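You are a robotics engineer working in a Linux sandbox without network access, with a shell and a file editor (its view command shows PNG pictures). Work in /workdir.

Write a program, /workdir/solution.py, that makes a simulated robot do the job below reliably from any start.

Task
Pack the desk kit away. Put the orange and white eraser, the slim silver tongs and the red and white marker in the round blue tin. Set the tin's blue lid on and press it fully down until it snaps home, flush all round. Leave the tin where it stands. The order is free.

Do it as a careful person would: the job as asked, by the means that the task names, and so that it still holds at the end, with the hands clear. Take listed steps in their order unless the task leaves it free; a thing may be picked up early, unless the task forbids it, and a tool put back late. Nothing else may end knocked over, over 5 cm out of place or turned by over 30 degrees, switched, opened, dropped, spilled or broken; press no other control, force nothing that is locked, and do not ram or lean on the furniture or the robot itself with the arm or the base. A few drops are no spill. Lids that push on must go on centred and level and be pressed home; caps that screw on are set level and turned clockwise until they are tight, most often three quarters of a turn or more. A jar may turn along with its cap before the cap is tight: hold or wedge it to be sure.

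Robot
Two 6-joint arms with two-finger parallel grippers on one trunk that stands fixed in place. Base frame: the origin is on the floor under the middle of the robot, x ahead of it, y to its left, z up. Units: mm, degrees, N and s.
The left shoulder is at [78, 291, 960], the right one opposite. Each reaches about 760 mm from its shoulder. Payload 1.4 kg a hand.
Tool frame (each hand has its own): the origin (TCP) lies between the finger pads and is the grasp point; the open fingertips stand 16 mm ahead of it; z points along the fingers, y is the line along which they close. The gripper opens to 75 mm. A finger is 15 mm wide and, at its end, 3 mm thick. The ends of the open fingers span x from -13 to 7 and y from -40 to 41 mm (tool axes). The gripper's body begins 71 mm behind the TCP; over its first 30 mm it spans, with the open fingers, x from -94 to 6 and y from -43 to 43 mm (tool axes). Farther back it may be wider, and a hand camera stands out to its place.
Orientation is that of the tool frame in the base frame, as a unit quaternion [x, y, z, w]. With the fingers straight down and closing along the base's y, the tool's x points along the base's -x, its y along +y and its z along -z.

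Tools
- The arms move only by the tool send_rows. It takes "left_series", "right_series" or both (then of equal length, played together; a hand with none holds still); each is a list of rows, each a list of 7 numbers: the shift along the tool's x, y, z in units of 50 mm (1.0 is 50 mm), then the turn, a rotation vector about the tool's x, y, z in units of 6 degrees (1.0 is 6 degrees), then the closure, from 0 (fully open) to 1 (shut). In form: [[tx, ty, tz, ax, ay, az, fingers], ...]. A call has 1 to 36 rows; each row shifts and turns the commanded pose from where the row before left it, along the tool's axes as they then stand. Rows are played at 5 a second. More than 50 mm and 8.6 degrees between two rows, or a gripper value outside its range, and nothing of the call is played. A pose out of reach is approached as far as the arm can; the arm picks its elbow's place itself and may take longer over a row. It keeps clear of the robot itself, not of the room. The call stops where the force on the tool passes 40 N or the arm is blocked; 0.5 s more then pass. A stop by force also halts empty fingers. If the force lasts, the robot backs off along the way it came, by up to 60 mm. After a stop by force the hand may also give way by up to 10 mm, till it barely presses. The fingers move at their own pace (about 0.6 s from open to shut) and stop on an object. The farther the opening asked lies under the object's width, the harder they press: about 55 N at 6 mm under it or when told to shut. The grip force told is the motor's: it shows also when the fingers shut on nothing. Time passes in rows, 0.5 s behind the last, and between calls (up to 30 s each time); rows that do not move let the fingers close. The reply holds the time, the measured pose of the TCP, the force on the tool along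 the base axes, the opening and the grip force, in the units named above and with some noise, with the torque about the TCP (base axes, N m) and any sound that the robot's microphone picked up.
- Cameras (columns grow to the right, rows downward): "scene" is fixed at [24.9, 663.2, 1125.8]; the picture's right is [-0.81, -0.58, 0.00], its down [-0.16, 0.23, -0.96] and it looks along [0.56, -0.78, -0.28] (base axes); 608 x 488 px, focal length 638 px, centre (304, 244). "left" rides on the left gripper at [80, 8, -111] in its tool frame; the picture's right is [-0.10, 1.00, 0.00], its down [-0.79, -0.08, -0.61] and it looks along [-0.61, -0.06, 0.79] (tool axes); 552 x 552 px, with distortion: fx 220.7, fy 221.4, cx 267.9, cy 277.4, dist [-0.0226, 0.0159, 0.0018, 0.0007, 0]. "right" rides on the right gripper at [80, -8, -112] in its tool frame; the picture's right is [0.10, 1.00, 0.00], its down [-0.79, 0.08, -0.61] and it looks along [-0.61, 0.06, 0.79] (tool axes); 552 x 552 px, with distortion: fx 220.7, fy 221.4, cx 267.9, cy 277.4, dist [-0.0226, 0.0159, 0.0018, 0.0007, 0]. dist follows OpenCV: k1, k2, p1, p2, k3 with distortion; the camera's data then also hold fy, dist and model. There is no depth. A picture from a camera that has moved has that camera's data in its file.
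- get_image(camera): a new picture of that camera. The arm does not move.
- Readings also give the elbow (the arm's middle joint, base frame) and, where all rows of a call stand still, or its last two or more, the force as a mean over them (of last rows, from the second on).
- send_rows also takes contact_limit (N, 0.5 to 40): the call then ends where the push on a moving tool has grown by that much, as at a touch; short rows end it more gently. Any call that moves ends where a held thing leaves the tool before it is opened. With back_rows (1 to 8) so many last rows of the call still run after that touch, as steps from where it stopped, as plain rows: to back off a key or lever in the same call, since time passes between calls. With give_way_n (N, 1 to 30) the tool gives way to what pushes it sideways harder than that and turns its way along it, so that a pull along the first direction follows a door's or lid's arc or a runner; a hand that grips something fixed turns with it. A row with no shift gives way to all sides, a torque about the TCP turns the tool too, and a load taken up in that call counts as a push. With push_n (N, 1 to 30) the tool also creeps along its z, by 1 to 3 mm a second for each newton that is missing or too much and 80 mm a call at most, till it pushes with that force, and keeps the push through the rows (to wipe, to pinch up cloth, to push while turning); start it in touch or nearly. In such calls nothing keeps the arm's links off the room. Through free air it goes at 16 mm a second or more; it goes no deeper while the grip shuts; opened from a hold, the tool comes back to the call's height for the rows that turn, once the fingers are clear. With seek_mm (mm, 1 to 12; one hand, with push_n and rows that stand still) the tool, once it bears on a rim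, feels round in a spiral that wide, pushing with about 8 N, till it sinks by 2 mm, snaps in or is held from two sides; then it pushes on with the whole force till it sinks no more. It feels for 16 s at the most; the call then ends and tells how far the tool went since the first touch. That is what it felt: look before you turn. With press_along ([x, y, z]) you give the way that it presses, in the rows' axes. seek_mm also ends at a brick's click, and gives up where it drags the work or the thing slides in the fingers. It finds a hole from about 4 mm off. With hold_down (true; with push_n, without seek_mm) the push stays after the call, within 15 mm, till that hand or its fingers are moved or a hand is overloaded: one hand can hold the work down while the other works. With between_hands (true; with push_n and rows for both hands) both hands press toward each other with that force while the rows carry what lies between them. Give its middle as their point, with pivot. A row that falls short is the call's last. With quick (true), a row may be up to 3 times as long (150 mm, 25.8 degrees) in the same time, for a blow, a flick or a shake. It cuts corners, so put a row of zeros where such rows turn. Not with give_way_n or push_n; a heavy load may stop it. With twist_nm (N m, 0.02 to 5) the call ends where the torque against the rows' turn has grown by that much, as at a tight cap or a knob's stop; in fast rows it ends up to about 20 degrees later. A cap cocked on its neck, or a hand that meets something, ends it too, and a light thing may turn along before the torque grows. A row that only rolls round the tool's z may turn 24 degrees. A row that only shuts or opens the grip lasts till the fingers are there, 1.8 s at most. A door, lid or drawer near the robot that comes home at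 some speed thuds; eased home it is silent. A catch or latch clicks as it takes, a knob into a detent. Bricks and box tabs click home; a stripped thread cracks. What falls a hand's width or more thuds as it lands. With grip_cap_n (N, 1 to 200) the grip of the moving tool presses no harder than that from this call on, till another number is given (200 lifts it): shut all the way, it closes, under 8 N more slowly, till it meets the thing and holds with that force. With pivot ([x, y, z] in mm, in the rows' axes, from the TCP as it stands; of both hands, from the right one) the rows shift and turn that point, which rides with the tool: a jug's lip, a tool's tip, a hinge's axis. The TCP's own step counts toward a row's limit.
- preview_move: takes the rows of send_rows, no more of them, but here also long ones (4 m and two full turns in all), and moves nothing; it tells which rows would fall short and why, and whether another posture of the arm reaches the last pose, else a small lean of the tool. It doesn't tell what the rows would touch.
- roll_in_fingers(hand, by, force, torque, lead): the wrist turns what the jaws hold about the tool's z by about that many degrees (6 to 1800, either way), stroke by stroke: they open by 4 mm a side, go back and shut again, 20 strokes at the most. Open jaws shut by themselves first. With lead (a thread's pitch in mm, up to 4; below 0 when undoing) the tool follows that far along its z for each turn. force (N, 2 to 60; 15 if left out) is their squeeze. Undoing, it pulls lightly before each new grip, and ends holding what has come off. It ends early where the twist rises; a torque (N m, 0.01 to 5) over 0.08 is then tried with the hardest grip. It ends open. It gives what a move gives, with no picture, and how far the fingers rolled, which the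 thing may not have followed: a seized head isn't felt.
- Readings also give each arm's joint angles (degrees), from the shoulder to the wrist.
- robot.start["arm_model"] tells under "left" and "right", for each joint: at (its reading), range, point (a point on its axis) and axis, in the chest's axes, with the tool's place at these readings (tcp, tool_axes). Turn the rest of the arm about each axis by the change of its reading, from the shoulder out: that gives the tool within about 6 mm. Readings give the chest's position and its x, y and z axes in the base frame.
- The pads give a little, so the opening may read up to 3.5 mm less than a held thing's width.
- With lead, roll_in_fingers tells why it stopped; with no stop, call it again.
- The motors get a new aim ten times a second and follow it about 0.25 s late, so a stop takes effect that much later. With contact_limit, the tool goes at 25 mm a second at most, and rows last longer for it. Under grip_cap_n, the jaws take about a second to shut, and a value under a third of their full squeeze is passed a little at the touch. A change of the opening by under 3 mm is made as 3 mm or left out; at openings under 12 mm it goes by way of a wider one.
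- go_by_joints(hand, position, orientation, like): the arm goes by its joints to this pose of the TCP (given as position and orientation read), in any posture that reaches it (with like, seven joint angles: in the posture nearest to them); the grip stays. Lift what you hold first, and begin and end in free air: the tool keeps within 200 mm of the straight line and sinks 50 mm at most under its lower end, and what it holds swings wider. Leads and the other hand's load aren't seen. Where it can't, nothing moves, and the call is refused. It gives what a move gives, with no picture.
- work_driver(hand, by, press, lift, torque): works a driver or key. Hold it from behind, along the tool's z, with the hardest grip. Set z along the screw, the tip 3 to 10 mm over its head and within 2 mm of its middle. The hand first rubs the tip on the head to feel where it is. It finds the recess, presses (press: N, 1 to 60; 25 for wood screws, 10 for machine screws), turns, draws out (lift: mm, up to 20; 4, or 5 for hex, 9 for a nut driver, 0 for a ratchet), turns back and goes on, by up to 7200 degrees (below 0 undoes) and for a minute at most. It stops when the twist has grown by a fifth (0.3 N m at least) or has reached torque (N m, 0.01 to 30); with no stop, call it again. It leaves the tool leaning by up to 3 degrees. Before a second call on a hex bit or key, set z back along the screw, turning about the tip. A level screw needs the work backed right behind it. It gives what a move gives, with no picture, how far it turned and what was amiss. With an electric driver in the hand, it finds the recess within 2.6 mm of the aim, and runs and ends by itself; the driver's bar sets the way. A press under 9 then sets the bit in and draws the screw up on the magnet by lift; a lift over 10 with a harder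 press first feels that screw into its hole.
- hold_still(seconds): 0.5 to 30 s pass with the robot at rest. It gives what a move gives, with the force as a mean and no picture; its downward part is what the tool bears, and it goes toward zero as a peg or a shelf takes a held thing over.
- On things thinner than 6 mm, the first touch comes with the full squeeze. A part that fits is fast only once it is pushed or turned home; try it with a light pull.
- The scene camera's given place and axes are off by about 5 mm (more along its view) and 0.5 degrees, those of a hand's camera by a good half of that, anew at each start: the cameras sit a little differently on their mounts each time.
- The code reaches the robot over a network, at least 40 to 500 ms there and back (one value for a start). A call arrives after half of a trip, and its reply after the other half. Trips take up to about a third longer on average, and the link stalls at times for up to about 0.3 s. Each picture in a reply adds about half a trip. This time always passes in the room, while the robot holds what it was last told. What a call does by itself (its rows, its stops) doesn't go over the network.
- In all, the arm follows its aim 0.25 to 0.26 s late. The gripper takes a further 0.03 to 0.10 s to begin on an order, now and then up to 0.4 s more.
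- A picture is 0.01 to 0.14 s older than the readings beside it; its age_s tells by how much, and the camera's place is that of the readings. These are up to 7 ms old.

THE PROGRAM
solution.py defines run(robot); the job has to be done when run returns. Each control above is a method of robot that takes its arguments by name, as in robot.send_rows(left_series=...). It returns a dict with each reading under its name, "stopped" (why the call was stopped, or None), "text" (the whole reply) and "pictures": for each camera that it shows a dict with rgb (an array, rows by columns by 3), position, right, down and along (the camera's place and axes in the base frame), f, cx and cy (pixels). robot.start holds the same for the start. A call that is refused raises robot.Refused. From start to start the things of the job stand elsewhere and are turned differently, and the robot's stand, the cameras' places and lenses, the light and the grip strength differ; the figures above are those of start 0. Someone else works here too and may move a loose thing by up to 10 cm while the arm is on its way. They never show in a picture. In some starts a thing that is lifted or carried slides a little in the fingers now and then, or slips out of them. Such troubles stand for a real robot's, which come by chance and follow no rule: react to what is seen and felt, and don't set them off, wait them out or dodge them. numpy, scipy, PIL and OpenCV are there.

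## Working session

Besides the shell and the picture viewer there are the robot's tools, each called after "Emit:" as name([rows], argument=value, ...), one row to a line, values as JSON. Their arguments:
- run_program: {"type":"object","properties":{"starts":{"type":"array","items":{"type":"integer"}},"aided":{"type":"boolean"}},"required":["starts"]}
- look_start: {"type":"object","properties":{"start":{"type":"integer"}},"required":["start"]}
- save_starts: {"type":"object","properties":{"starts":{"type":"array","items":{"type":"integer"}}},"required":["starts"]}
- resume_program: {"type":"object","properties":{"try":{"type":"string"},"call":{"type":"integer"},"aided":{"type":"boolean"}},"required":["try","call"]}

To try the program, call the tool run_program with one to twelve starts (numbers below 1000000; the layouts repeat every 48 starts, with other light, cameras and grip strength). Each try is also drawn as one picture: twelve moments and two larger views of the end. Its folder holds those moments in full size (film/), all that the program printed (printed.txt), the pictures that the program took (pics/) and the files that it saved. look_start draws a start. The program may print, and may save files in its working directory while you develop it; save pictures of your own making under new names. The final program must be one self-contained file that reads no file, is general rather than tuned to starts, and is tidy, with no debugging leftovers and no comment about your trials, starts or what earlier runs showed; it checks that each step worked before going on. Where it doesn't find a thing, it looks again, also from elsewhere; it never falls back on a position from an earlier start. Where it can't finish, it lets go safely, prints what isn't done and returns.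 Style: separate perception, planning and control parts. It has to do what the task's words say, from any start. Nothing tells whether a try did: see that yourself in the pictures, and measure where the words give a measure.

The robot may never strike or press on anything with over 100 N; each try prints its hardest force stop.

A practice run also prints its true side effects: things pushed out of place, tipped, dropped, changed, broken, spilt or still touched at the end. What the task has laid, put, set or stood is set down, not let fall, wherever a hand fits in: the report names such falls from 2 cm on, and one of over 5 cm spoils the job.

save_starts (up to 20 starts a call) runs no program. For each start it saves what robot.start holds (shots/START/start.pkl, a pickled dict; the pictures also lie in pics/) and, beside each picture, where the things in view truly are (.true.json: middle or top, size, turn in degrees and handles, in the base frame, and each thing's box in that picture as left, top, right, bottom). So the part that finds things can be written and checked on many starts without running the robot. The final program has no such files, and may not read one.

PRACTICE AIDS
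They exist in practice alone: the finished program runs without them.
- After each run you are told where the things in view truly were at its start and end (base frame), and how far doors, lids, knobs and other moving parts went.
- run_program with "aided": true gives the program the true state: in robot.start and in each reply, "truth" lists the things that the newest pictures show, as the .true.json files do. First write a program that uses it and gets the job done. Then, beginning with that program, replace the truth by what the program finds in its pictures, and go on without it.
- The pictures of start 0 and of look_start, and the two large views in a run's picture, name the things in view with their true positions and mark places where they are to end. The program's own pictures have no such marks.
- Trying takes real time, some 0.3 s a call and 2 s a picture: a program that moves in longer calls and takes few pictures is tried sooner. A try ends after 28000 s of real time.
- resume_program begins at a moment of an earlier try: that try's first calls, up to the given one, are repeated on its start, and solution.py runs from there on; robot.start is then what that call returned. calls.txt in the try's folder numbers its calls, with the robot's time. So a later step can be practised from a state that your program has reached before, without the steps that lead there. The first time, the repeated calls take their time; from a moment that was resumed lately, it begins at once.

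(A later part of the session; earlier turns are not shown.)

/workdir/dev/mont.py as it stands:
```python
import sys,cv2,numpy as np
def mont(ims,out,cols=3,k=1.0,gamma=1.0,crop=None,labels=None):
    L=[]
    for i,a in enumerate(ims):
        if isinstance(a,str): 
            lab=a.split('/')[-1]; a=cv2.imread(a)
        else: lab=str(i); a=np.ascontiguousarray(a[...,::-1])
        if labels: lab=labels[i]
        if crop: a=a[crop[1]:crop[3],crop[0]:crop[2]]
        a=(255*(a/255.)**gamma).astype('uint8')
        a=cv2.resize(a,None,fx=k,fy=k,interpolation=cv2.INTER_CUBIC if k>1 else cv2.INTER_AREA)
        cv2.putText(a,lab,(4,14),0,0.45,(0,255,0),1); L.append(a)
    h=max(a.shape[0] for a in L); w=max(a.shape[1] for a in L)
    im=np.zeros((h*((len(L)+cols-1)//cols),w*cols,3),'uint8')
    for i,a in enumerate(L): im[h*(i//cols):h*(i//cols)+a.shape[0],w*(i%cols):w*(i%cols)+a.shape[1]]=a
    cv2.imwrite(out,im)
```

```bash
cd /workdir && cat src/e_plans.py
```

```text
TIN_FLOOR = -81.
PAD_END = 18.
KNOB_OPENING, PRESS_OPENING = 50., 28.
KNOB_IN_TOOL = np.array([-2., 0., 7.])
STAND_CORNER = np.array([165., 430., 865.])     # of the plate that the arms stand on


def box_gap(pose, size, points):
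    """How far the points are from a box that is taken to reach down to the ground."""
    local = (points - pose[:3, 3]) @ pose[:3, :3]
    local[..., :2] = np.abs(local[..., :2])
    return np.max(local - np.array(size) / 2, axis=-1)


@dataclass
class Desk:
    """What is known of the things on the table."""
    rim: np.ndarray
    punch_yaw: float = 0.
    lid: np.ndarray = None              # the pose of its lower edge, while it lies where it was last seen
    things: dict = None

    @property
    def table(self):
        return self.rim[2] - TIN_HEIGHT

    @property
    def safe_height(self):
        lid_top = 0. if self.lid is None else carry(self.lid, LID_SECTIONS[-1])[:, 2].max()
        return max(self.rim[2], lid_top) + 45

    @property
    def lid_is_on(self):
        """Whether the lid sits centred on the tin, down over the rim all round."""
        edge = carry(self.lid, LID_SECTIONS[0]) - self.rim
        return norm(edge.mean(0)[:2]) < 8 and np.abs(edge[:, 2] + LID_DEPTH).max() < 7

    @property
    def punch(self):
        return frame(turn(UP * self.punch_yaw), self.rim)

    def others(self, kind):
        return [thing for thing in self.things.values() if thing.kind is not kind]

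    def wall_gap(self, points):
        """How far each point is from the tin's wall."""
        return np.hypot(np.abs(norm((points - self.rim)[..., :2]) - 97), np.maximum(points[..., 2] - self.rim[2], 0)) - 1

    def clutter_gap(self, points, but):
        """How far each point is from the punch, the lid and the things that are not of one kind."""
        x, y, z = np.moveaxis((points - self.rim) @ self.punch[:3, :3], -1, 0)
        near, far, half, top = PUNCH_PLATE
        gaps = [np.maximum.reduce([near - x, x - far, np.abs(y) - half, z - top]),
                np.maximum.reduce([PUNCH_ENDS[0] - x, x - PUNCH_ENDS[1], PUNCH_OUTLINE[0, 0] - y,
                                   y - PUNCH_OUTLINE[0, -1], .87 * (z - np.interp(y, *PUNCH_OUTLINE))])]
        gaps += [box_gap(other.pose, other.kind.size, points) for other in self.others(but)]
        if self.lid is not None:
            local = (points - self.lid[:3, 3]) @ self.lid[:3, :3]
            out, high = norm(local[..., :2]), local[..., 2]
            gaps += [np.maximum(out - LID_RADIUS, high - 18), np.maximum(out - 12, high - 35)]
        return np.minimum.reduce(gaps)

    def gap(self, points, but):
        return np.minimum(self.wall_gap(points), self.clutter_gap(points, but))

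    def bed(self, points):
        """The height of what lies in the tin under these points."""
        x, y, _ = np.moveaxis((points - self.rim) @ self.punch[:3, :3], -1, 0)
        near, far, half, top = PUNCH_PLATE
        height = np.where((x > near) & (x < far) & (np.abs(y) < half), top, TIN_FLOOR)
        body = (x > PUNCH_ENDS[0]) & (x < PUNCH_ENDS[1]) & (y > PUNCH_OUTLINE[0, 0]) & (y < PUNCH_OUTLINE[0, -1])
        return self.rim[2] + np.where(body, np.interp(y, *PUNCH_OUTLINE), height)


def best_choice(cost, bounds, rounds=7, count=1500):
    """Minimises a cost that takes many rows of choices at once; returns the best row and its cost."""
    random = np.random.default_rng(0)
    low, high = np.array(bounds, float).T
    choices = random.uniform(low, high, (4 * count, len(low)))
    costs = cost(choices)
    for spread in np.geomspace(.2, .02, rounds):
        order = np.argsort(costs)[:count // 25]
        children = np.repeat(choices[order], 25, 0)
        children += spread * (high - low) * random.normal(size=children.shape) * (random.random(children.shape) < .5)
        children = np.clip(children, low, high)
        choices, costs = np.vstack([choices[order], children]), np.r_[costs[order], cost(children)]
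    return choices[costs.argmin()], costs.min()


def shortfall(value, wanted, least):
    """A cost that is nil above `wanted`, 1 at `least`, and forbidding below that."""
    return np.clip((wanted - value) / (wanted - least), 0, 1) ** 2 + (value < least) * (50 + least - value)


def stand_gap(arm, poses):
    """How far the open hand keeps from the plate and from the foot of its own arm."""
    near = poses[:, 0, 3] < STAND_CORNER[0] + 190
    points = carry(poses[near], hand_points(FULL_OPENING))
    gaps = np.full(len(poses), 99.)
    gaps[near] = np.minimum((np.abs(points) - STAND_CORNER).max(2), norm((points - arm.base)[..., :2]) - 65).min(1)
    return gaps


def strain(arm, poses):
    """What it costs to go down to these poses from above: a stretched arm is unsteady, joints have ends."""
    q, above = arm.readings_for(poses), arm.readings_for(shifted(poses, 35 * UP))
    bend = np.minimum(q[:, 2], above[:, 2] + 4) - arm.STRAIGHT
    beyond = norm(arm.true_tool(q)[:, :3, 3] - poses[:, :3, 3])
    room = np.minimum(q - arm.limits[:, 0], arm.limits[:, 1] - q).min(1)
    return (1.5 * shortfall(bend, 45, 16) + .3 * beyond + shortfall(room, 20, 6)
            + 2 * shortfall(stand_gap(arm, arm.tool(q)) - arm.berth, 25, 4))


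def hand_cloud(poses, openings):
    """The hand's points at many poses, each with its own opening."""
    shut, wide = hand_points(0.), hand_points(FULL_OPENING)
    share = (np.broadcast_to(openings, len(poses)) / FULL_OPENING)[:, None, None]
    return carry(poses, shut + share * (wide - shut))


def grip_poses(size, lean, along, roll):
    """Tool poses in a lying thing's axes: the fingers across it at `along`, their tips on the table."""
    axes = turn(roll[:, None] * [1, 0, 0]) @ hand_axes(0., lean)
    tips = grid([-6., 6.], [-size[1] / 2 - 3, size[1] / 2 + 3], [PAD_END])
    height = -size[2] / 2 - (tips @ axes[:, 2].T).min(0)
    pinch = (height / -axes[:, 2, 2]).clip(max=PAD_END)[:, None] * axes[:, :, 2]
    return frame(axes, np.c_[along - pinch[:, 0], -pinch[:, 1], height])


@dataclass
class Grasp:
    """A way to take a thing, which stays the same when the thing turns out to lie a little differently."""
    crosswise: bool                     # by its ends, not by its sides
    lean: np.ndarray
    along: np.ndarray
    roll: np.ndarray
    skew: np.ndarray                    # the closing fingers turn the thing by this much
    side: np.ndarray                    # from which of its ends the hand comes
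    margin: np.ndarray

    def size(self, thing):
        length, width, height = thing.kind.size
        return (width, length, height) if self.crosswise else (length, width, height)

    def opening(self, thing):
        skew = np.radians(np.abs(self.skew))
        return np.minimum(self.size(thing)[1] / np.cos(skew) + 26 * np.tan(skew) + 2 * self.margin, FULL_OPENING)

    def grip_range(self, thing):
        """The openings at which the fingers may stop on the thing, also if it lies on its side."""
        _, width, height = self.size(thing)
        return (width - 7 if self.crosswise else max(height - 5, 3)), width + 4

    def _facing(self):
        return 90. * self.crosswise + 180. * (self.side > 0)

    def holding(self, thing):
        """The thing's pose in the tool's axes once the fingers have closed."""
        grip = grip_poses(self.size(thing), self.lean, self.along, self.roll)
        return inverse(frame(turn(self._facing()[:, None] * UP)) @ grip)

    def pose(self, thing):
        grip = grip_poses(self.size(thing), self.lean, 0 * self.along, self.roll)
        facing = self._facing()
        return thing.pose @ frame(turn((facing + self.skew)[:, None] * UP), self.along[:, None] * heading(facing)) @ grip

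    def cost(self, arm, desk, thing):
        poses, kind = self.pose(thing), thing.kind
        cost = (strain(arm, poses) + (self.skew / 22) ** 2 + (self.roll / kind.most_roll) ** 2 + .4 * self.crosswise
                + .5 * (self.along / kind.most_offset) ** 2 + .3 * (self.lean / 50) ** 2 + shortfall(self.margin, 12, 3))
        worth = cost < 40
        cloud = hand_cloud(poses[worth], self.opening(thing)[worth])
        body = hand_points(0.)[:, 2] < -40
        cost[~worth] += 60
        cost[worth] += (2 * shortfall(desk.gap(cloud, kind).min(1), 14, 3)
                        + shortfall(cloud[:, body, 2].min(1) - desk.table, 25, 9))
        return cost


def grasp_bounds(kind, crosswise):
    offset, skew = (3., 5.) if crosswise else (kind.most_offset, 35.)
    return [(-25, 55), (-offset, offset), (-kind.most_roll, kind.most_roll), (-skew, skew), (-1, 1), (4, 14)]


def held_axes(holding, yaw, pitch, roll):
    """Tool axes that give a held thing this yaw, pitch and roll; yaw 0 has it point away from the hand."""
    outward = np.where(holding[..., 2, 0] - holding[..., 0, 0] < 0, 180., 0.)
    axes = turn(yaw[:, None] * UP) @ turn(pitch[:, None] * [0, 1, 0]) @ turn(roll[:, None] * [1, 0, 0])
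    return axes @ turn(outward[..., None] * UP) @ np.swapaxes(holding[..., :3, :3], -1, -2)


TIN_BOUNDS = [(-45, 45), (-78, 78), (-180, 180), (-22, 22), (-35, 35), (0, 25)]


def tin_places(arm, desk, kind, holding, width, choices):
    """Tool poses that lay a held thing in the tin, with their costs."""
    x, y, yaw, pitch, roll, air = choices.T
    axes = held_axes(holding, yaw + desk.punch_yaw, pitch, roll)
    centres = carry(desk.punch, np.c_[x, y, 0 * x])
    lying = frame(axes @ holding[..., :3, :3], centres)
    body = carry(lying, kind.points)
    lying[:, 2, 3] += (desk.bed(body) - body[..., 2]).max(1) + air
    poses, body = lying @ inverse(holding), carry(lying, kind.points)
    halves = grid([-6., 0., 6.], [-1., 1.], np.linspace(8, kind.size[0] / 2, 5))
    halves = np.c_[halves[:, 1] * halves[:, 2], halves[:, 0], 0 * halves[:, 0]]
    supports = desk.bed(carry(frame(turn(bearing(lying[:, :3, 0])[:, None] * UP), centres), halves))
    fall = lying[:, 2, 3] - kind.size[2] / 2 - supports.reshape(-1, 6, 5).max(2).min(1)
    headroom = desk.rim[2] - desk.bed(body).max(1) - kind.size[2]
    uphill = kind.size[0] / 2 * np.sin(np.radians(yaw))
    cost = (strain(arm, poses) + 3 * shortfall(-fall, -3, -44) + air / 10 + 2 * shortfall(headroom, 24, 6)
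            + 2 * shortfall(96 - norm((body - desk.rim)[..., :2]).max(1), 12, 3)
            + (uphill / 28) ** 2 + (pitch / 18) ** 2 + .5 * (roll / 30) ** 2)
    worth = cost < 40
    cloud = hand_cloud(poses[worth], width + 8.)
    cost[~worth] += 60
    cost[worth] += (3 * shortfall(desk.wall_gap(cloud).min(1), 12, 3)
                    + shortfall(desk.clutter_gap(cloud, kind).min(1), 3, -2))
    return poses, cost


def plan_packing(arm, desk, thing):
    """The best grasp of a thing that also lets this arm lay it in the tin, and its cost."""
    plans = []
    for crosswise in (False, True)[:1 + (thing.kind.size[0] < FULL_OPENING - 8)]:
        def cost(choices):
            grasp = Grasp(crosswise, *choices[:, :6].T)
            return grasp.cost(arm, desk, thing) + tin_places(
                arm, desk, thing.kind, grasp.holding(thing), grasp.size(thing)[1], choices[:, 6:])[1]

        choice, value = best_choice(cost, grasp_bounds(thing.kind, crosswise) + TIN_BOUNDS, 12)
        plans.append((Grasp(crosswise, *choice[:6, None]), value))
    return min(plans, key=lambda plan: plan[1])


def plan_release(arm, desk, kind, holding, width):
    """The best tool pose for laying what the hand holds in the tin, its cost, and the air left under the thing."""
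    choice, cost = best_choice(lambda c: tin_places(arm, desk, kind, holding, width, c)[1], TIN_BOUNDS, 9)
    return tin_places(arm, desk, kind, holding, width, choice[None])[0][0], cost, choice[-1]


def plan_drawing(arm, desk, thing):
    """How a shut finger can bear on a round thing and draw it nearer or off the tin: pose, stroke and cost.

    The thing may roll under the finger at half its pace, so the finger has to reach well over it.
    """
    kind, inward = thing.kind, (arm.base - thing.centre) * [1, 1, 0]
    body = carry(thing.pose, kind.points)
    need = (unit(inward) * ramp(norm(inward), 540, 640)
            + unit((thing.centre - desk.rim) * [1, 1, 0]) * ramp(desk.wall_gap(body).min(), 35, 10))

    def poses(choices):
        along, overhang, tilt, veer, swing, side = choices.T
        axes = hand_axes(bearing(-need) + veer + swing, tilt, np.copysign(85., side))
        thickness = np.interp(overhang, PAD_END - FINGER[:, 0], FINGER[:, 2])
        touch = np.c_[0 * tilt, -np.sign(axes[:, 2, 1]) * thickness, PAD_END - overhang]
        top = carry(thing.pose, np.c_[along, 0 * along, 0 * along + kind.size[2] / 2])
        return frame(axes, top - (axes @ touch[..., None])[..., 0])

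    def strokes(choices):
        return (2 * choices[:, 1:2] - 5) * heading(bearing(need) + choices[:, 3])

    def cost(choices):
        _, overhang, tilt, veer, swing, _ = choices.T
        cloud, stroke = hand_cloud(poses(choices), 0.), strokes(choices)[:, None]
        room = desk.gap(body + stroke, kind).min(1)
        return (.5 * strain(arm, poses(choices)) + (veer / 35) ** 2 + (swing / 35) ** 2 + ((28 - overhang) / 14) ** 2
                + ((tilt - 52) / 25) ** 2 + 3 * ramp(room, 20, -10) + 3 * ramp(norm(need), .6, 0)
                + shortfall(desk.gap(np.hstack([cloud, cloud + stroke]), kind).min(1), 10, 2))

    end = kind.size[0] / 2 - 14
    choice, value = best_choice(cost, [(-end, end), (7, 28), (46, 66), (-40, 40), (-50, 50), (-1, 1)], 5, 300)
    return poses(choice[None])[0], strokes(choice[None])[0], value


def knob_grip(lid, azimuth, tilt):
    """The tool pose that has the lid's knob between the ends of the fingers."""
    axes = lid[:3, :3] @ hand_axes(azimuth, tilt)
    return frame(axes, carry(lid, KNOB_HEIGHT * UP[None])[0] - axes @ KNOB_IN_TOOL)


def least_tilt(arm, rim, bend):
    """How far the hand has to lean to reach the knob of the closed tin with the elbow still bent by so much."""
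    tilts = np.arange(0., 90.)
    axes = hand_axes(arm.azimuth(rim), tilts)
    reached = arm.reaches(frame(axes, rim + (KNOB_HEIGHT - LID_DEPTH) * UP - axes @ KNOB_IN_TOOL), bend)
    return tilts[reached.argmax()] if reached.any() else np.inf


def plan_lid(arm, desk, lid):
    """The best grip on the knob of the lid at this pose that also lets this arm set it on the tin, and its cost."""
    easy, least = (min(least_tilt(arm, desk.rim, bend), 99) for bend in (45, 26))

    def cost(choices):
        tilt, swing = choices.T
        taking = knob_grip(lid, arm.azimuth(lid[:3, 3]) + swing, tilt)
        cloud = hand_cloud(taking, KNOB_OPENING)
        gaps = replace(desk, lid=None).gap(cloud, None).min(1)
        return (.5 * strain(arm, taking) + ((tilt - 20) / 45) ** 2 + (swing / 40) ** 2
                + (np.maximum(easy - tilt, 0) / 15) ** 2 + shortfall(tilt - least, 0, -22)
                + shortfall(gaps, 15, 4) + shortfall(cloud[..., 2].min(1) - desk.table, 14, 6))

    (tilt, swing), value = best_choice(cost, [(5, 76), (-50, 50)], 4, 100)
    return knob_grip(lid, arm.azimuth(lid[:3, 3]) + swing, tilt), value


def lid_way(arm, rim, holding):
    """Tool poses that bring the held lid over the tin, hook its near edge over the rim, and lower the rest.

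    Drawing the near edge against the wall centres the lid. Where the tin is far off, the hand
    leans further than when it took the lid, and the knob has to swivel in the fingers as it goes down.
    """
    out = heading(arm.azimuth(rim))
    side = np.cross(out, UP)
    facing = turn(UP * (bearing(out) - bearing(inverse(holding)[:3, 1]) + 90))
    spare = np.clip(least_tilt(arm, rim, 26) - np.degrees(np.arccos(-holding[2, 2])), 0, 22)
    steep = max(spare, 4.)

    def pose(outward, edge_height, lean):
        height = edge_height + LID_RADIUS * np.sin(np.radians(lean))
        lid = frame(turn(lean * side) @ facing, rim + outward * out + height * UP)
        knob = carry(lid, KNOB_HEIGHT * UP[None])[0]
        return frame(turn(max(spare - lean, 0) * side), knob) @ frame(origin=-knob) @ lid @ inverse(holding)

    return ([pose(-7, 24, steep), pose(-7, 7, steep)],
            [pose(-7, -11, steep), pose(-3, -12, steep), pose(4, -12, steep)],
            [pose(4, -12, steep / 2), pose(3, -12, 0), pose(2, -16, 0)])
```

```bash
cd /workdir && cat exp/log.py exp/e9.py exp/e14.py dev/show.sh; cat dev/lib.py
```

```text
import pickle, time
np.set_printoptions(precision=1, suppress=True, linewidth=200)
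LOG=[]; TAG=['']; TRUTH={}; JOB=[]
def tr(r): return {t['name']:t for t in r.get('truth',[])}
class Spy:
    def __init__(self,robot): self.r=robot; self.start=robot.start; self.Refused=robot.Refused; self.last=None; self.n=0; TRUTH.update(tr(robot.start))
    def send_rows(self,**k):
        r=self.r.send_rows(**k); self.time=r['time']
        txt=[l for l in r.get('text','').split('\n') if l and not l.startswith(('left_','right_','chest','time','stops so','left joints','right joints'))]
        self.n+=1
        txt=[l for l in txt if l.strip()]
        if txt or r.get('stopped'): note('   !!',[t[:200] for t in txt])
        return r
    def get_image(self,camera):
        r=self.r.get_image(camera=camera); self.last=r; self.n+=1; TRUTH.update(tr(r)); return r
_look0=Hand.look
def _look(self):
    v=_look0(self); r=self.robot.last
    LOG.append(dict(tag=TAG[0],side=self.side,pic=r['pictures'][self.side],q=v.q,play=v.play,mount=v.mount,opening=self.opening,truth=tr(r),known=dict(TRUTH),time=getattr(self.robot,'time',0)))
    return v
Hand.look=_look
_scene0=Job.scene
def _scene(self):
    c=_scene0(self); r=self.robot.last
    LOG.append(dict(tag=TAG[0],side='scene',pic=r['pictures']['scene'],truth=tr(r),known=dict(TRUTH),time=getattr(self.robot,'time',0)))
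    return c
Job.scene=_scene
def dump(job,robot):
    st={k:v for k,v in robot.start.items() if k!='pictures'}
    pickle.dump(dict(log=LOG,punch=job.desk.punch_yaw,start=st,rim=job.desk.rim,scene_pose=job.scene_pose,arms={h.side:(h.arm.errors,h.arm.mount_shift) for h in job.hands}),open('log.pkl','wb'))
NAMES={'eraser':'eraser','marker':'marker pen','tongs':'stamp tongs','lid':'lid'}
def tag(t): TAG[0]=t
OUT=open('log.txt','w',buffering=1)
def note(*a): print(f'[{getattr(JOB[0].robot,"time",0):.0f} #{JOB[0].robot.n}]',*[round(float(x),2) if isinstance(x,(float,np.floating)) else x for x in a],file=OUT)
def off(): return JOB[0].desk.rim-np.r_[TRUTH['stamp tin']['centre'][:2],810.]
LOOKS={'held','near','set','level'}
def check_held(hand,kind,holding,what):
    if what not in LOOKS: return
    tag(what+' '+(kind.name if kind else 'lid')); hand.look()
    n=NAMES[kind.name if kind else 'lid']; t=LOG[-1]['truth'].get(n); P=hand.pose@holding
    LOG[-1].update(holding=holding)
    if not t: return note('   truth: not in view')
    c=P[:3,3]+(17*P[:3,2] if not kind else -2.5*P[:3,2] if kind is TONGS else 0); out=heading(hand.arm.azimuth(c))
    e=np.array(t['centre'])+off()-c; e=np.array([e@out,e@np.cross(UP,out),e[2]])
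    tin=TRUTH['stamp tin']
    note('   truth',TAG[0],'true-model(out,left,up)',e,'tilt',t['tilt'],'model tilt',np.degrees(np.arccos(min(1,abs(P[2,2])))),'z',t['foot_top_z'],*(['rel tin',np.array(t['centre'][:2])-tin['centre'][:2],'tin moved',np.array(tin['centre'][:2])-JOB[1]] if not kind else []))
def check_lying(thing,seen):
    t=LOG[-1]['truth'].get(NAMES[thing.kind.name]); LOG[-1].update(prior=(thing.centre,thing.yaw))
    if t:
        c=np.array(t['centre'])+off(); R=thing.pose[:3,:3]
        note('   truth hover: true-prior',((c-thing.centre)@R)[:2],'true-seen',seen and ((c-seen.centre)@R)[:2])
def check_inside(desk,seen):
    note('   seen in tin',seen)
    for n in ('marker pen','eraser','stamp tongs'):
        t=TRUTH.get(n); 
        if t:
            p=(inverse(desk.punch)@np.r_[np.array(t['centre'])+off(),1])[:3]
            if norm(p[:2])<100: note('   inside',n,p,'yaw',t['yaw'],'tilt',t['tilt'],t['foot_top_z'],'(seen)' if any(n in e['truth'] for e in LOG[-2:]) else '(NOT seen)')
def check_lid(lid):
    t=TRUTH.get('lid'); c=lid[:3,3]+17*lid[:3,2]; LOG[-1].update(lid=lid)
    if t: note('   lid seen',TAG[0],'true-seen',np.array(t['centre'])+off()-c,'tilt',t['tilt'],'seen tilt',np.degrees(np.arccos(lid[2,2])),'z',t['foot_top_z'],'rel tin',np.array(t['centre'][:2])-TRUTH['stamp tin']['centre'][:2])
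def run(robot):
    robot=Spy(robot); j=Job(robot); JOB[:]=[j,np.array(TRUTH['stamp tin']['centre'][:2]) if TRUTH else np.zeros(2)]
    try: print('undone',j.run())
    finally: dump(j,robot)

_pack=Job.pack
def _stop(self): return
Job.close=_stop
TRIES=3
#!/bin/bash
# show.sh run pattern before after
grep -v "  fit\| aim " /workdir/runs/$1/log.txt | sed 's/np.float64//g; s/array//g; s/crosswise=//; s/=(\[/=/g; s/\]),/,/g' | cut -c1-215 | grep -B${3:-8} -A${4:-2} -m${5:-1} "$2"
import glob,sys,pickle,json,time
sys.path.insert(0,'/workdir/dev')
for _f in sorted(glob.glob('/workdir/src/*.py')): exec(compile(open(_f).read(),_f,'exec'))
from truth import truth,start
from mont import mont
np.set_printoptions(precision=1,suppress=True,linewidth=200)
def draw(im,uv,col,k=1,closed=True,off=(0,0)):
    cv2.polylines(im,[np.round(((np.clip(uv,-2000,2000)-off+.5)*k-.5)*16).astype(np.int32)],closed,col,1,cv2.LINE_AA,4)
def rpose(d,side): return frame(Rotation.from_quat(d[side+'_orientation']).as_matrix(),d[side+'_position'])
def true_desk(T):
    d=Desk(np.r_[T['stamp tin']['centre'][:2],810.],T['stamp tin']['yaw']-180.,frame(origin=np.r_[T['lid']['centre'][:2],725.]) if 'lid' in T else None,{})
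    for k,n,o in ((ERASER,'eraser',0),(MARKER,'marker pen',0),(TONGS,'stamp tongs',90)):
        if n in T: d.things[k]=Thing(k,np.r_[T[n]['centre'][:2],725+k.size[2]/2],T[n]['yaw']+o)
    return d
class Run:
    def __init__(self,path):
        import os
        if not os.path.isdir(path): path='/workdir/runs/'+path
        D=pickle.load(open(path+'/log.pkl','rb')); self.D=D; self.log=D['log']; self.rim=D['rim']; self.name=path.split('/')[-1]
        self.s=int(self.name.split('start')[1]); self.T0=truth(self.s%48)
        self.arms={}
        for side,(e,m) in D['arms'].items():
            a=Arm(D['start'],side); a.errors=e; a.mount_shift=m; self.arms[side]=a
        self.off=self.rim-np.r_[self.T0['stamp tin']['centre'][:2],810.]
    def view(self,i):
        e=self.log[i]; v=View(develop(e['pic']),self.arms[e['side']],e['q'],e['play'],e['mount'])
        blank_hand(v.camera,shifted(e['mount'],v.arm.mount_shift),e['opening']); return v
    def cam(self,i):
        e=self.log[i]
        if e['side']=='scene':
            c=develop(e['pic']); return c if self.D['scene_pose'] is None else c.at(self.D['scene_pose'])
        return self.view(i).placed()
    def idx(self,tag,side=None): return [i for i,e in enumerate(self.log) if e['tag'].startswith(tag) and (side==e['side'] or side is None and e['side']!='scene')]
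    def desk(self,T=None):
        d=true_desk(T or self.T0); d.rim=self.rim
        if d.lid is not None: d.lid=shifted(d.lid,self.off)
        for t in d.things.values(): t.centre=t.centre+self.off
        return d
def runs(pattern): return [Run(p) for p in sorted(glob.glob('/workdir/runs/'+pattern),key=lambda p:(p.split('_')[0],int(p.split('start')[1])))]
def u8(a): return np.clip(a,0,255).astype('uint8')
```

```bash
cd /workdir && cat src/a_geometry.py src/d_paths.py
```

```text
"""Packs the eraser, the tongs and the marker into the blue tin and presses its lid home.

Units are mm, degrees, N and s. Poses are 4 x 4 matrices in the base frame.
The file has five parts: geometry, perception, planning, control and the job itself.
"""
import copy
from contextlib import suppress
from dataclasses import dataclass, replace
from functools import lru_cache

import cv2
import numpy as np
from scipy.ndimage import map_coordinates
from scipy.optimize import least_squares, minimize
from scipy.spatial.transform import Rotation

# ======================================================================================
# Geometry: frames, cameras and the arm
# ======================================================================================

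UP = np.array([0., 0., 1.])
TIN_RADIUS, TIN_HEIGHT = 98., 85.
RIM_RADIUS = 97.8                       # of the bright line along the tin's top edge
LID_RADIUS = 101.
CAMERA_IN_TOOL = np.array([80., 0., -111.])


def norm(v):
    return np.linalg.norm(v, axis=-1)


def unit(v):
    return np.asarray(v, float) / norm(v)[..., None]


def dot(a, b):
    return np.sum(a * b, axis=-1)


def heading(degrees):
    """The level unit vector at this angle from the base's x."""
    a = np.radians(degrees)
    return np.stack([np.cos(a), np.sin(a), np.zeros_like(a)], -1)


def bearing(v):
    return np.degrees(np.arctan2(v[..., 1], v[..., 0]))


def turn(rotation_vector):
    return Rotation.from_rotvec(np.radians(rotation_vector)).as_matrix()


def frame(axes=np.eye(3), origin=(0., 0., 0.)):
    axes, origin = np.asarray(axes, float), np.asarray(origin, float)
    pose = np.zeros(np.broadcast_shapes(axes.shape[:-2], origin.shape[:-1]) + (4, 4))
    pose[..., :3, :3], pose[..., :3, 3], pose[..., 3, 3] = axes, origin, 1
    return pose


def inverse(pose):
    axes = np.swapaxes(pose[..., :3, :3], -1, -2)
    return frame(axes, -(axes @ pose[..., :3, 3:])[..., 0])


def carry(pose, points):
    """Points given in a frame (or in each of many), as seen from outside it."""
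    return points @ np.swapaxes(pose[..., :3, :3], -1, -2) + pose[..., None, :3, 3]


def shifted(pose, by):
    return frame(pose[..., :3, :3], pose[..., :3, 3] + by)


def difference(a, b):
    """The shift and the turn that lead from pose a to pose b, in a's axes."""
    step = inverse(a) @ b
    return step[:3, 3], np.degrees(Rotation.from_matrix(step[:3, :3]).as_rotvec())


def line(a, b, step=8.):
    """Poses along the straight way from a to b, without a."""
    shift, rotation = difference(a, b)
    count = int(max(norm(shift) / step, norm(rotation) / 4)) + 1
    t = np.arange(1, count + 1)[:, None] / count
    return a @ frame(turn(t * rotation), t * shift)


def hand_axes(azimuth, tilt, spin=0.):
    """Tool axes with the fingers leaning from straight down toward `azimuth` by `tilt`."""
    azimuth, tilt, spin = np.broadcast_arrays(azimuth, tilt, spin)
    lean = turn(heading(azimuth - 90.) * tilt[..., None])
    return lean @ turn(UP * (azimuth + spin)[..., None]) @ np.diag([-1., 1., -1.])


def circle(centre, radius, count):
    return centre + radius * heading(np.arange(count) * 360. / count)


class Camera:
    """A picture together with the lens and the pose that it was taken from."""

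    def __init__(self, picture):
        self.rgb = np.asarray(picture['rgb'])
        axes = np.array([picture['right'], picture['down'], picture['along']]).T
        self.pose = frame(Rotation.from_matrix(axes).as_matrix(), picture['position'])
        self.focal = np.array([picture['f'], picture.get('fy', picture['f'])], float)
        self.middle = np.array([picture['cx'], picture['cy']], float) - .5
        self.dist = np.array(picture.get('dist', np.zeros(5)), float)
        self.levels = None

    @property
    def place(self):
        return self.pose[:3, 3]

    def at(self, pose):
        other = copy.copy(self)
        other.pose = pose
        return other

    def nudged(self, change):
        """The same picture from a pose shifted by change[:3] and turned by change[3:]."""
        return self.at(frame(turn(change[3:]) @ self.pose[:3, :3], self.place + change[:3]))

    def project(self, points):
        local = (points - self.place) @ self.pose[:3, :3]
        depth = np.maximum(local[..., 2], 1e-3)
        x, y = local[..., 0] / depth, local[..., 1] / depth
        r2 = x * x + y * y
        k1, k2, p1, p2, k3 = self.dist
        k = 1 + r2 * (k1 + r2 * (k2 + r2 * k3))
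        bent = np.stack([x * k + 2 * p1 * x * y + p2 * (r2 + 2 * x * x),
                         y * k + 2 * p2 * x * y + p1 * (r2 + 2 * y * y)], -1)
        return np.where(r2[..., None] < 4, bent * self.focal + self.middle, -1e3)

    def rays(self, pixels):
        flat = ((np.asarray(pixels, float) - self.middle) / self.focal).reshape(-1, 1, 2)
        flat = cv2.undistortPoints(flat, np.eye(3), self.dist).reshape(-1, 2)
        return unit(np.c_[flat, np.ones(len(flat))] @ self.pose[:3, :3].T)

    def on_level(self, pixels, height):
        rays = self.rays(pixels)
        return self.place + rays * ((height - self.place[2]) / rays[:, 2])[:, None]

    def inside(self, pixels, border=1):
        size = np.array(self.rgb.shape[1::-1])
        return np.all((pixels >= border) & (pixels <= size - 1 - border), axis=-1)

    def pick(self, image, points, outside=0.):
        """The image's values at the pixels nearest to where these points show."""
        pixels = self.project(points)
        seen = self.inside(pixels, 0)
        at = np.rint(pixels * seen[..., None]).astype(int)
        return np.where(seen, image[at[..., 1], at[..., 0]], outside)

    def sample(self, pixels):
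        """The log colour levels at these pixels; NaN where the picture shows nothing of the room."""
        at = np.moveaxis(pixels, -1, 0)[::-1]
        return np.stack([map_coordinates(level, at, order=1, cval=np.nan) for level in self.levels], -1)


class Arm:
    """One arm's kinematics, and what lies between its readings and its true pose."""

    OFFSET, UPPER, FORE, WRIST, HAND, SIDE = 20., 264., 252.2, 74., 166.3, 44.
    STRAIGHT = 13.8                     # the elbow's reading with the arm stretched
    PLAY = np.array([.08, .05, 0., 0., 0., 0.])     # how far each link trails its motor
    STIFFNESS = np.array([80., 80., 80., 10., 10., 10.])    # N m per radian
    # The usual size of each error and its spread: the six joint zeros, shift and lean of the
    # shoulder, shift and turn of the camera on its mount, and its lens's distortion.
    USUAL = np.r_[0, 0, -.4, .6, 0, 0, 0, 0, 0, .45, -.2, -1.2, 0, -.3, 0, .2, 0, -.004]
    SPREAD = np.r_[.5, .3, .5, 2.5, 2.5, 3, 14, 9, 4, .25, .2, .7, .5, .5, .2, .2, .2, .0025]

    def __init__(self, start, side):
        model = start['arm_model'][side]
        self.sign = 1. if side == 'left' else -1.
        self.limits = np.array(model['range'], float)[[0, 1, 3, 4, 5, 6]]
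        self.base = np.array(start['chest position']) + [60., 300. * self.sign, 0.]
        self.errors = self.USUAL
        self.mount_shift = np.zeros(3)
        self.berth = 0.                 # how much wider of the robot's body it has turned out to need

    def links(self, q):
        """Shoulder, elbow, both wrist joints and the tool's pose at these joint angles."""
        q = np.asarray(q, float)
        out, left = heading(-self.sign * q[..., 0]), heading(90 - self.sign * q[..., 0])

        def lean(degrees):
            a = np.radians(degrees)[..., None]
            return np.sin(a) * out + np.cos(a) * UP

        pitch = q[..., 1] + q[..., 2] + q[..., 3]
        shoulder = self.base + self.OFFSET * out
        elbow = shoulder + self.UPPER * lean(q[..., 1])
        wrist = elbow + self.FORE * lean(q[..., 1] + q[..., 2] - self.STRAIGHT)
        knuckle = wrist + self.WRIST * lean(pitch)
        swing = np.radians(self.sign * (q[..., 4] - 90))[..., None]
        roll = np.radians(-self.sign * q[..., 5])[..., None]
        z = np.cos(swing) * lean(pitch) + np.sin(swing) * left
        x = np.cos(roll) * lean(pitch + 90) + np.sin(roll) * np.cross(z, lean(pitch + 90))
        tool = frame(np.stack([x, np.cross(z, x), z], -1), knuckle + self.HAND * z + self.SIDE * x)
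        return shoulder, elbow, wrist, knuckle, tool

    def tool(self, q):
        return self.links(q)[-1]

    def joints(self, pose):
        """Joint angles for a tool pose; the arm is stretched where that is out of reach."""
        x, y, z, tcp = np.moveaxis(pose[..., :3, :], -1, 0)
        knuckle = tcp - self.HAND * z - self.SIDE * x - self.base
        azimuth = bearing(knuckle)
        out, left = heading(azimuth), heading(azimuth + 90)
        dip = np.arctan2(-z[..., 2], dot(z, out))
        far = dot(knuckle, out) - self.OFFSET - self.WRIST * np.cos(dip)
        high = knuckle[..., 2] + self.WRIST * np.sin(dip)
        a, b = self.UPPER, self.FORE
        bend = np.arccos(np.clip((far ** 2 + high ** 2 - a * a - b * b) / (2 * a * b), -1, 1))
        q2 = np.degrees(np.arctan2(far, high) - np.arctan2(b * np.sin(bend), a + b * np.cos(bend)))
        q3 = np.degrees(bend) + self.STRAIGHT
        normal = -np.sin(dip)[..., None] * out - np.cos(dip)[..., None] * UP
        swing = np.degrees(np.arcsin(np.clip(dot(z, left), -1, 1)))
        roll = np.degrees(np.arctan2(dot(normal, y), dot(normal, x)))
        return np.stack([-self.sign * azimuth, q2, q3, np.degrees(dip) + 90 - q2 - q3,
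                         90 + self.sign * swing, self.sign * roll], -1)

    def _slip(self, q, play, errors):
        """How far each link truly stands from its motor's reading."""
        shoulder, elbow, wrist, _, tool = self.links(q)
        hand = carry(tool, np.array([[-40., 0., -90.]]))[..., 0, :]
        out = heading(-self.sign * q[..., 0])
        slip = errors[:6] - self.PLAY * play + np.zeros_like(q)
        slip[..., 1] += .00031 * dot(out, 1.2 * elbow + wrist + .8 * hand - 3 * shoulder)     # sag
        slip[..., 3] += .0038 * dot(out, hand - wrist)
        return slip

    def _stand(self, errors):
        lean = turn([self.sign * errors[9], errors[10], 0.])
        return frame(lean, self.base + errors[6:9] - lean @ self.base)

    def true_tool(self, q, play=0., errors=None):
        """Where the tool truly is when the motors read q; `play` is each joint's last direction."""
        errors = self.errors if errors is None else errors
        return self._stand(errors) @ self.tool(q + self._slip(q, play, errors))

    def true_camera(self, camera, q, play, mount, errors=None):
        errors = self.errors if errors is None else errors
        seat = frame(turn(errors[14:17]) @ mount[:3, :3], mount[:3, 3] + self.mount_shift + errors[11:14])
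        camera = camera.at(self.true_tool(q, play, errors) @ seat)
        camera.dist = camera.dist + [errors[17], 0, 0, 0, 0]
        return camera

    def readings_for(self, pose, play=0.):
        """What the motors have to read for the tool to be truly at this pose."""
        q = self.joints(inverse(self._stand(self.errors)) @ pose)
        return q - self._slip(q, play, self.errors)

    def reaches(self, pose, bend=16.):
        """Whether the pose can be taken with the elbow still bent by so much."""
        q = self.readings_for(pose)
        within = np.all((q > self.limits[:, 0] + 4) & (q < self.limits[:, 1] - 4), axis=-1)
        return within & (q[..., 2] > self.STRAIGHT + bend)

    def yielding(self, q):
        """How far each joint gives under one newton that pulls the tool down."""
        sinking = self.tool(q)[2, 3] - self.tool(q + .01 * np.eye(6))[:, 2, 3]
        return np.degrees(sinking / np.radians(.01) / 1000 / self.STIFFNESS)

    def azimuth(self, point):
        return bearing(point - self.base)


# ======================================================================================
# Planning
# ======================================================================================

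FULL_OPENING = 75.
# Sections of a finger, in tool axes: z, the x of its back edge, and its thickness.
FINGER = np.array([[18, -6, 3.5], [8, -13, 5], [0, -20, 7], [-10, -30, 9.5], [-20, -41, 12.5],
                   [-30, -53, 17.5], [-40, -68, 22.5], [-50, -92, 27], [-68, -97, 28]], float)


def stroke(corners, spacing):
    """Evenly spaced points along a broken line."""
    corners = np.asarray(corners, float)
    run = np.r_[0., np.cumsum(norm(np.diff(corners, axis=0)))]
    stops = np.linspace(0, run[-1], int(run[-1] / spacing) + 2)
    return np.stack([np.interp(stops, run, values) for values in corners.T], -1)


@lru_cache(maxsize=None)
def hand_points(opening):
    """Points on the fingers, the gripper's body and the camera, in tool axes."""
    z, back, thick = FINGER.T
    front, flat = np.full_like(z, 6.), np.zeros_like(z)
    edges = [(front, flat, 9.), (front, thick, 7.), (back, .6 * thick, 9.), ((front + back) / 2, .85 * thick, 12.)]
    finger = np.vstack([stroke(np.c_[x, y, z], spacing) for x, y, spacing in edges]) + [0, opening / 2, 0]
    body = [stroke([(6, 0, -71), (6, 43, -71), (-94, 43, -71), (-94, 0, -71)], 12.),
            stroke([(6, 0, -101), (6, 43, -101)], 10.), stroke([(-10, 8, -116), (76, 8, -116)], 7.),
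            [91, 8, -125] + grid([-16, 0, 16], [13], [-16, 0, 16])]
    half = np.vstack([finger, *body])
    return np.vstack([half, half * [1, -1, 1]])


def lowest(poses, points):
    return carry(poses, points)[..., 2].min(-1)


def within_reach(arm, poses, bend=16.):
    """The same poses, drawn toward the shoulder as far as the arm needs."""
    poses = np.array(poses)
    for _ in range(80):
        short = arm.readings_for(poses)[..., 2] < arm.STRAIGHT + bend
        if not short.any():
            break
        poses = shifted(poses, -3 * short[..., None] * heading(arm.azimuth(poses[..., :3, 3])))
    return poses


def raised(arm, pose, points, height):
    """The pose lifted until these points of the hand and its load are above `height`."""
    return within_reach(arm, shifted(pose, UP * np.maximum(height - lowest(pose, points), 0)[..., None]))


def overhead_path(arm, start, goal, points, height):
    """Joint readings that lead straight up, over everything lower than `height`, and down to the goal."""
    first, last = raised(arm, start, points, height), raised(arm, goal, points, height)
    q0, q1 = arm.readings_for(first), arm.readings_for(last)
    swing = arm.true_tool(np.linspace(q0, q1, int(np.abs(q1 - q0).max()) + 2)[1:])
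    return arm.readings_for(np.concatenate([within_reach(arm, line(start, first)), raised(arm, swing, points, height),
                                            within_reach(arm, line(last, goal))[:-1], goal[None]]))


def joint_step(arm, q, pose, goal):
    """A small joint move from the pose toward the goal. It spares the shoulder, which sticks and jumps."""
    def change(a, b):
        return np.r_[(b - a)[:3, 3] * [1, 1, .7], .7 * difference(a, b)[1]]

    effects = np.array([change(arm.tool(q), arm.tool(q + .1 * e)) / .1 for e in np.eye(6)]).T
    return np.linalg.lstsq(np.vstack([effects, np.diag([2., 7., 2., .7, .6, .3])]),
                           np.r_[change(pose, goal), np.zeros(6)], rcond=None)[0]


def viewpoint(arm, target, distance, tilt, swing=0., spin=0.):
    """A pose that shows `target` in the free part of the hand's picture, as near to the wish as is in reach."""
    axes = hand_axes(arm.azimuth(target) + swing, tilt, spin - swing)
    sight = axes @ [-.15, 0., .99]
    pose = within_reach(arm, frame(axes, target - distance * sight - axes @ CAMERA_IN_TOOL), 22.)
    for _ in range(3):
        wanted = unit(target - carry(pose, CAMERA_IN_TOOL[None])[0])
        sight = pose[:3, :3] @ [-.15, 0., .99]
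        correction = turn(.6 * np.degrees(np.cross(sight, wanted)))
        pose = within_reach(arm, frame(correction @ pose[:3, :3], pose[:3, 3]), 22.)
    return pose


def rest_pose(arm):
    return frame(hand_axes(0., 10.), arm.base + [210., 40. * arm.sign, 40.])
```

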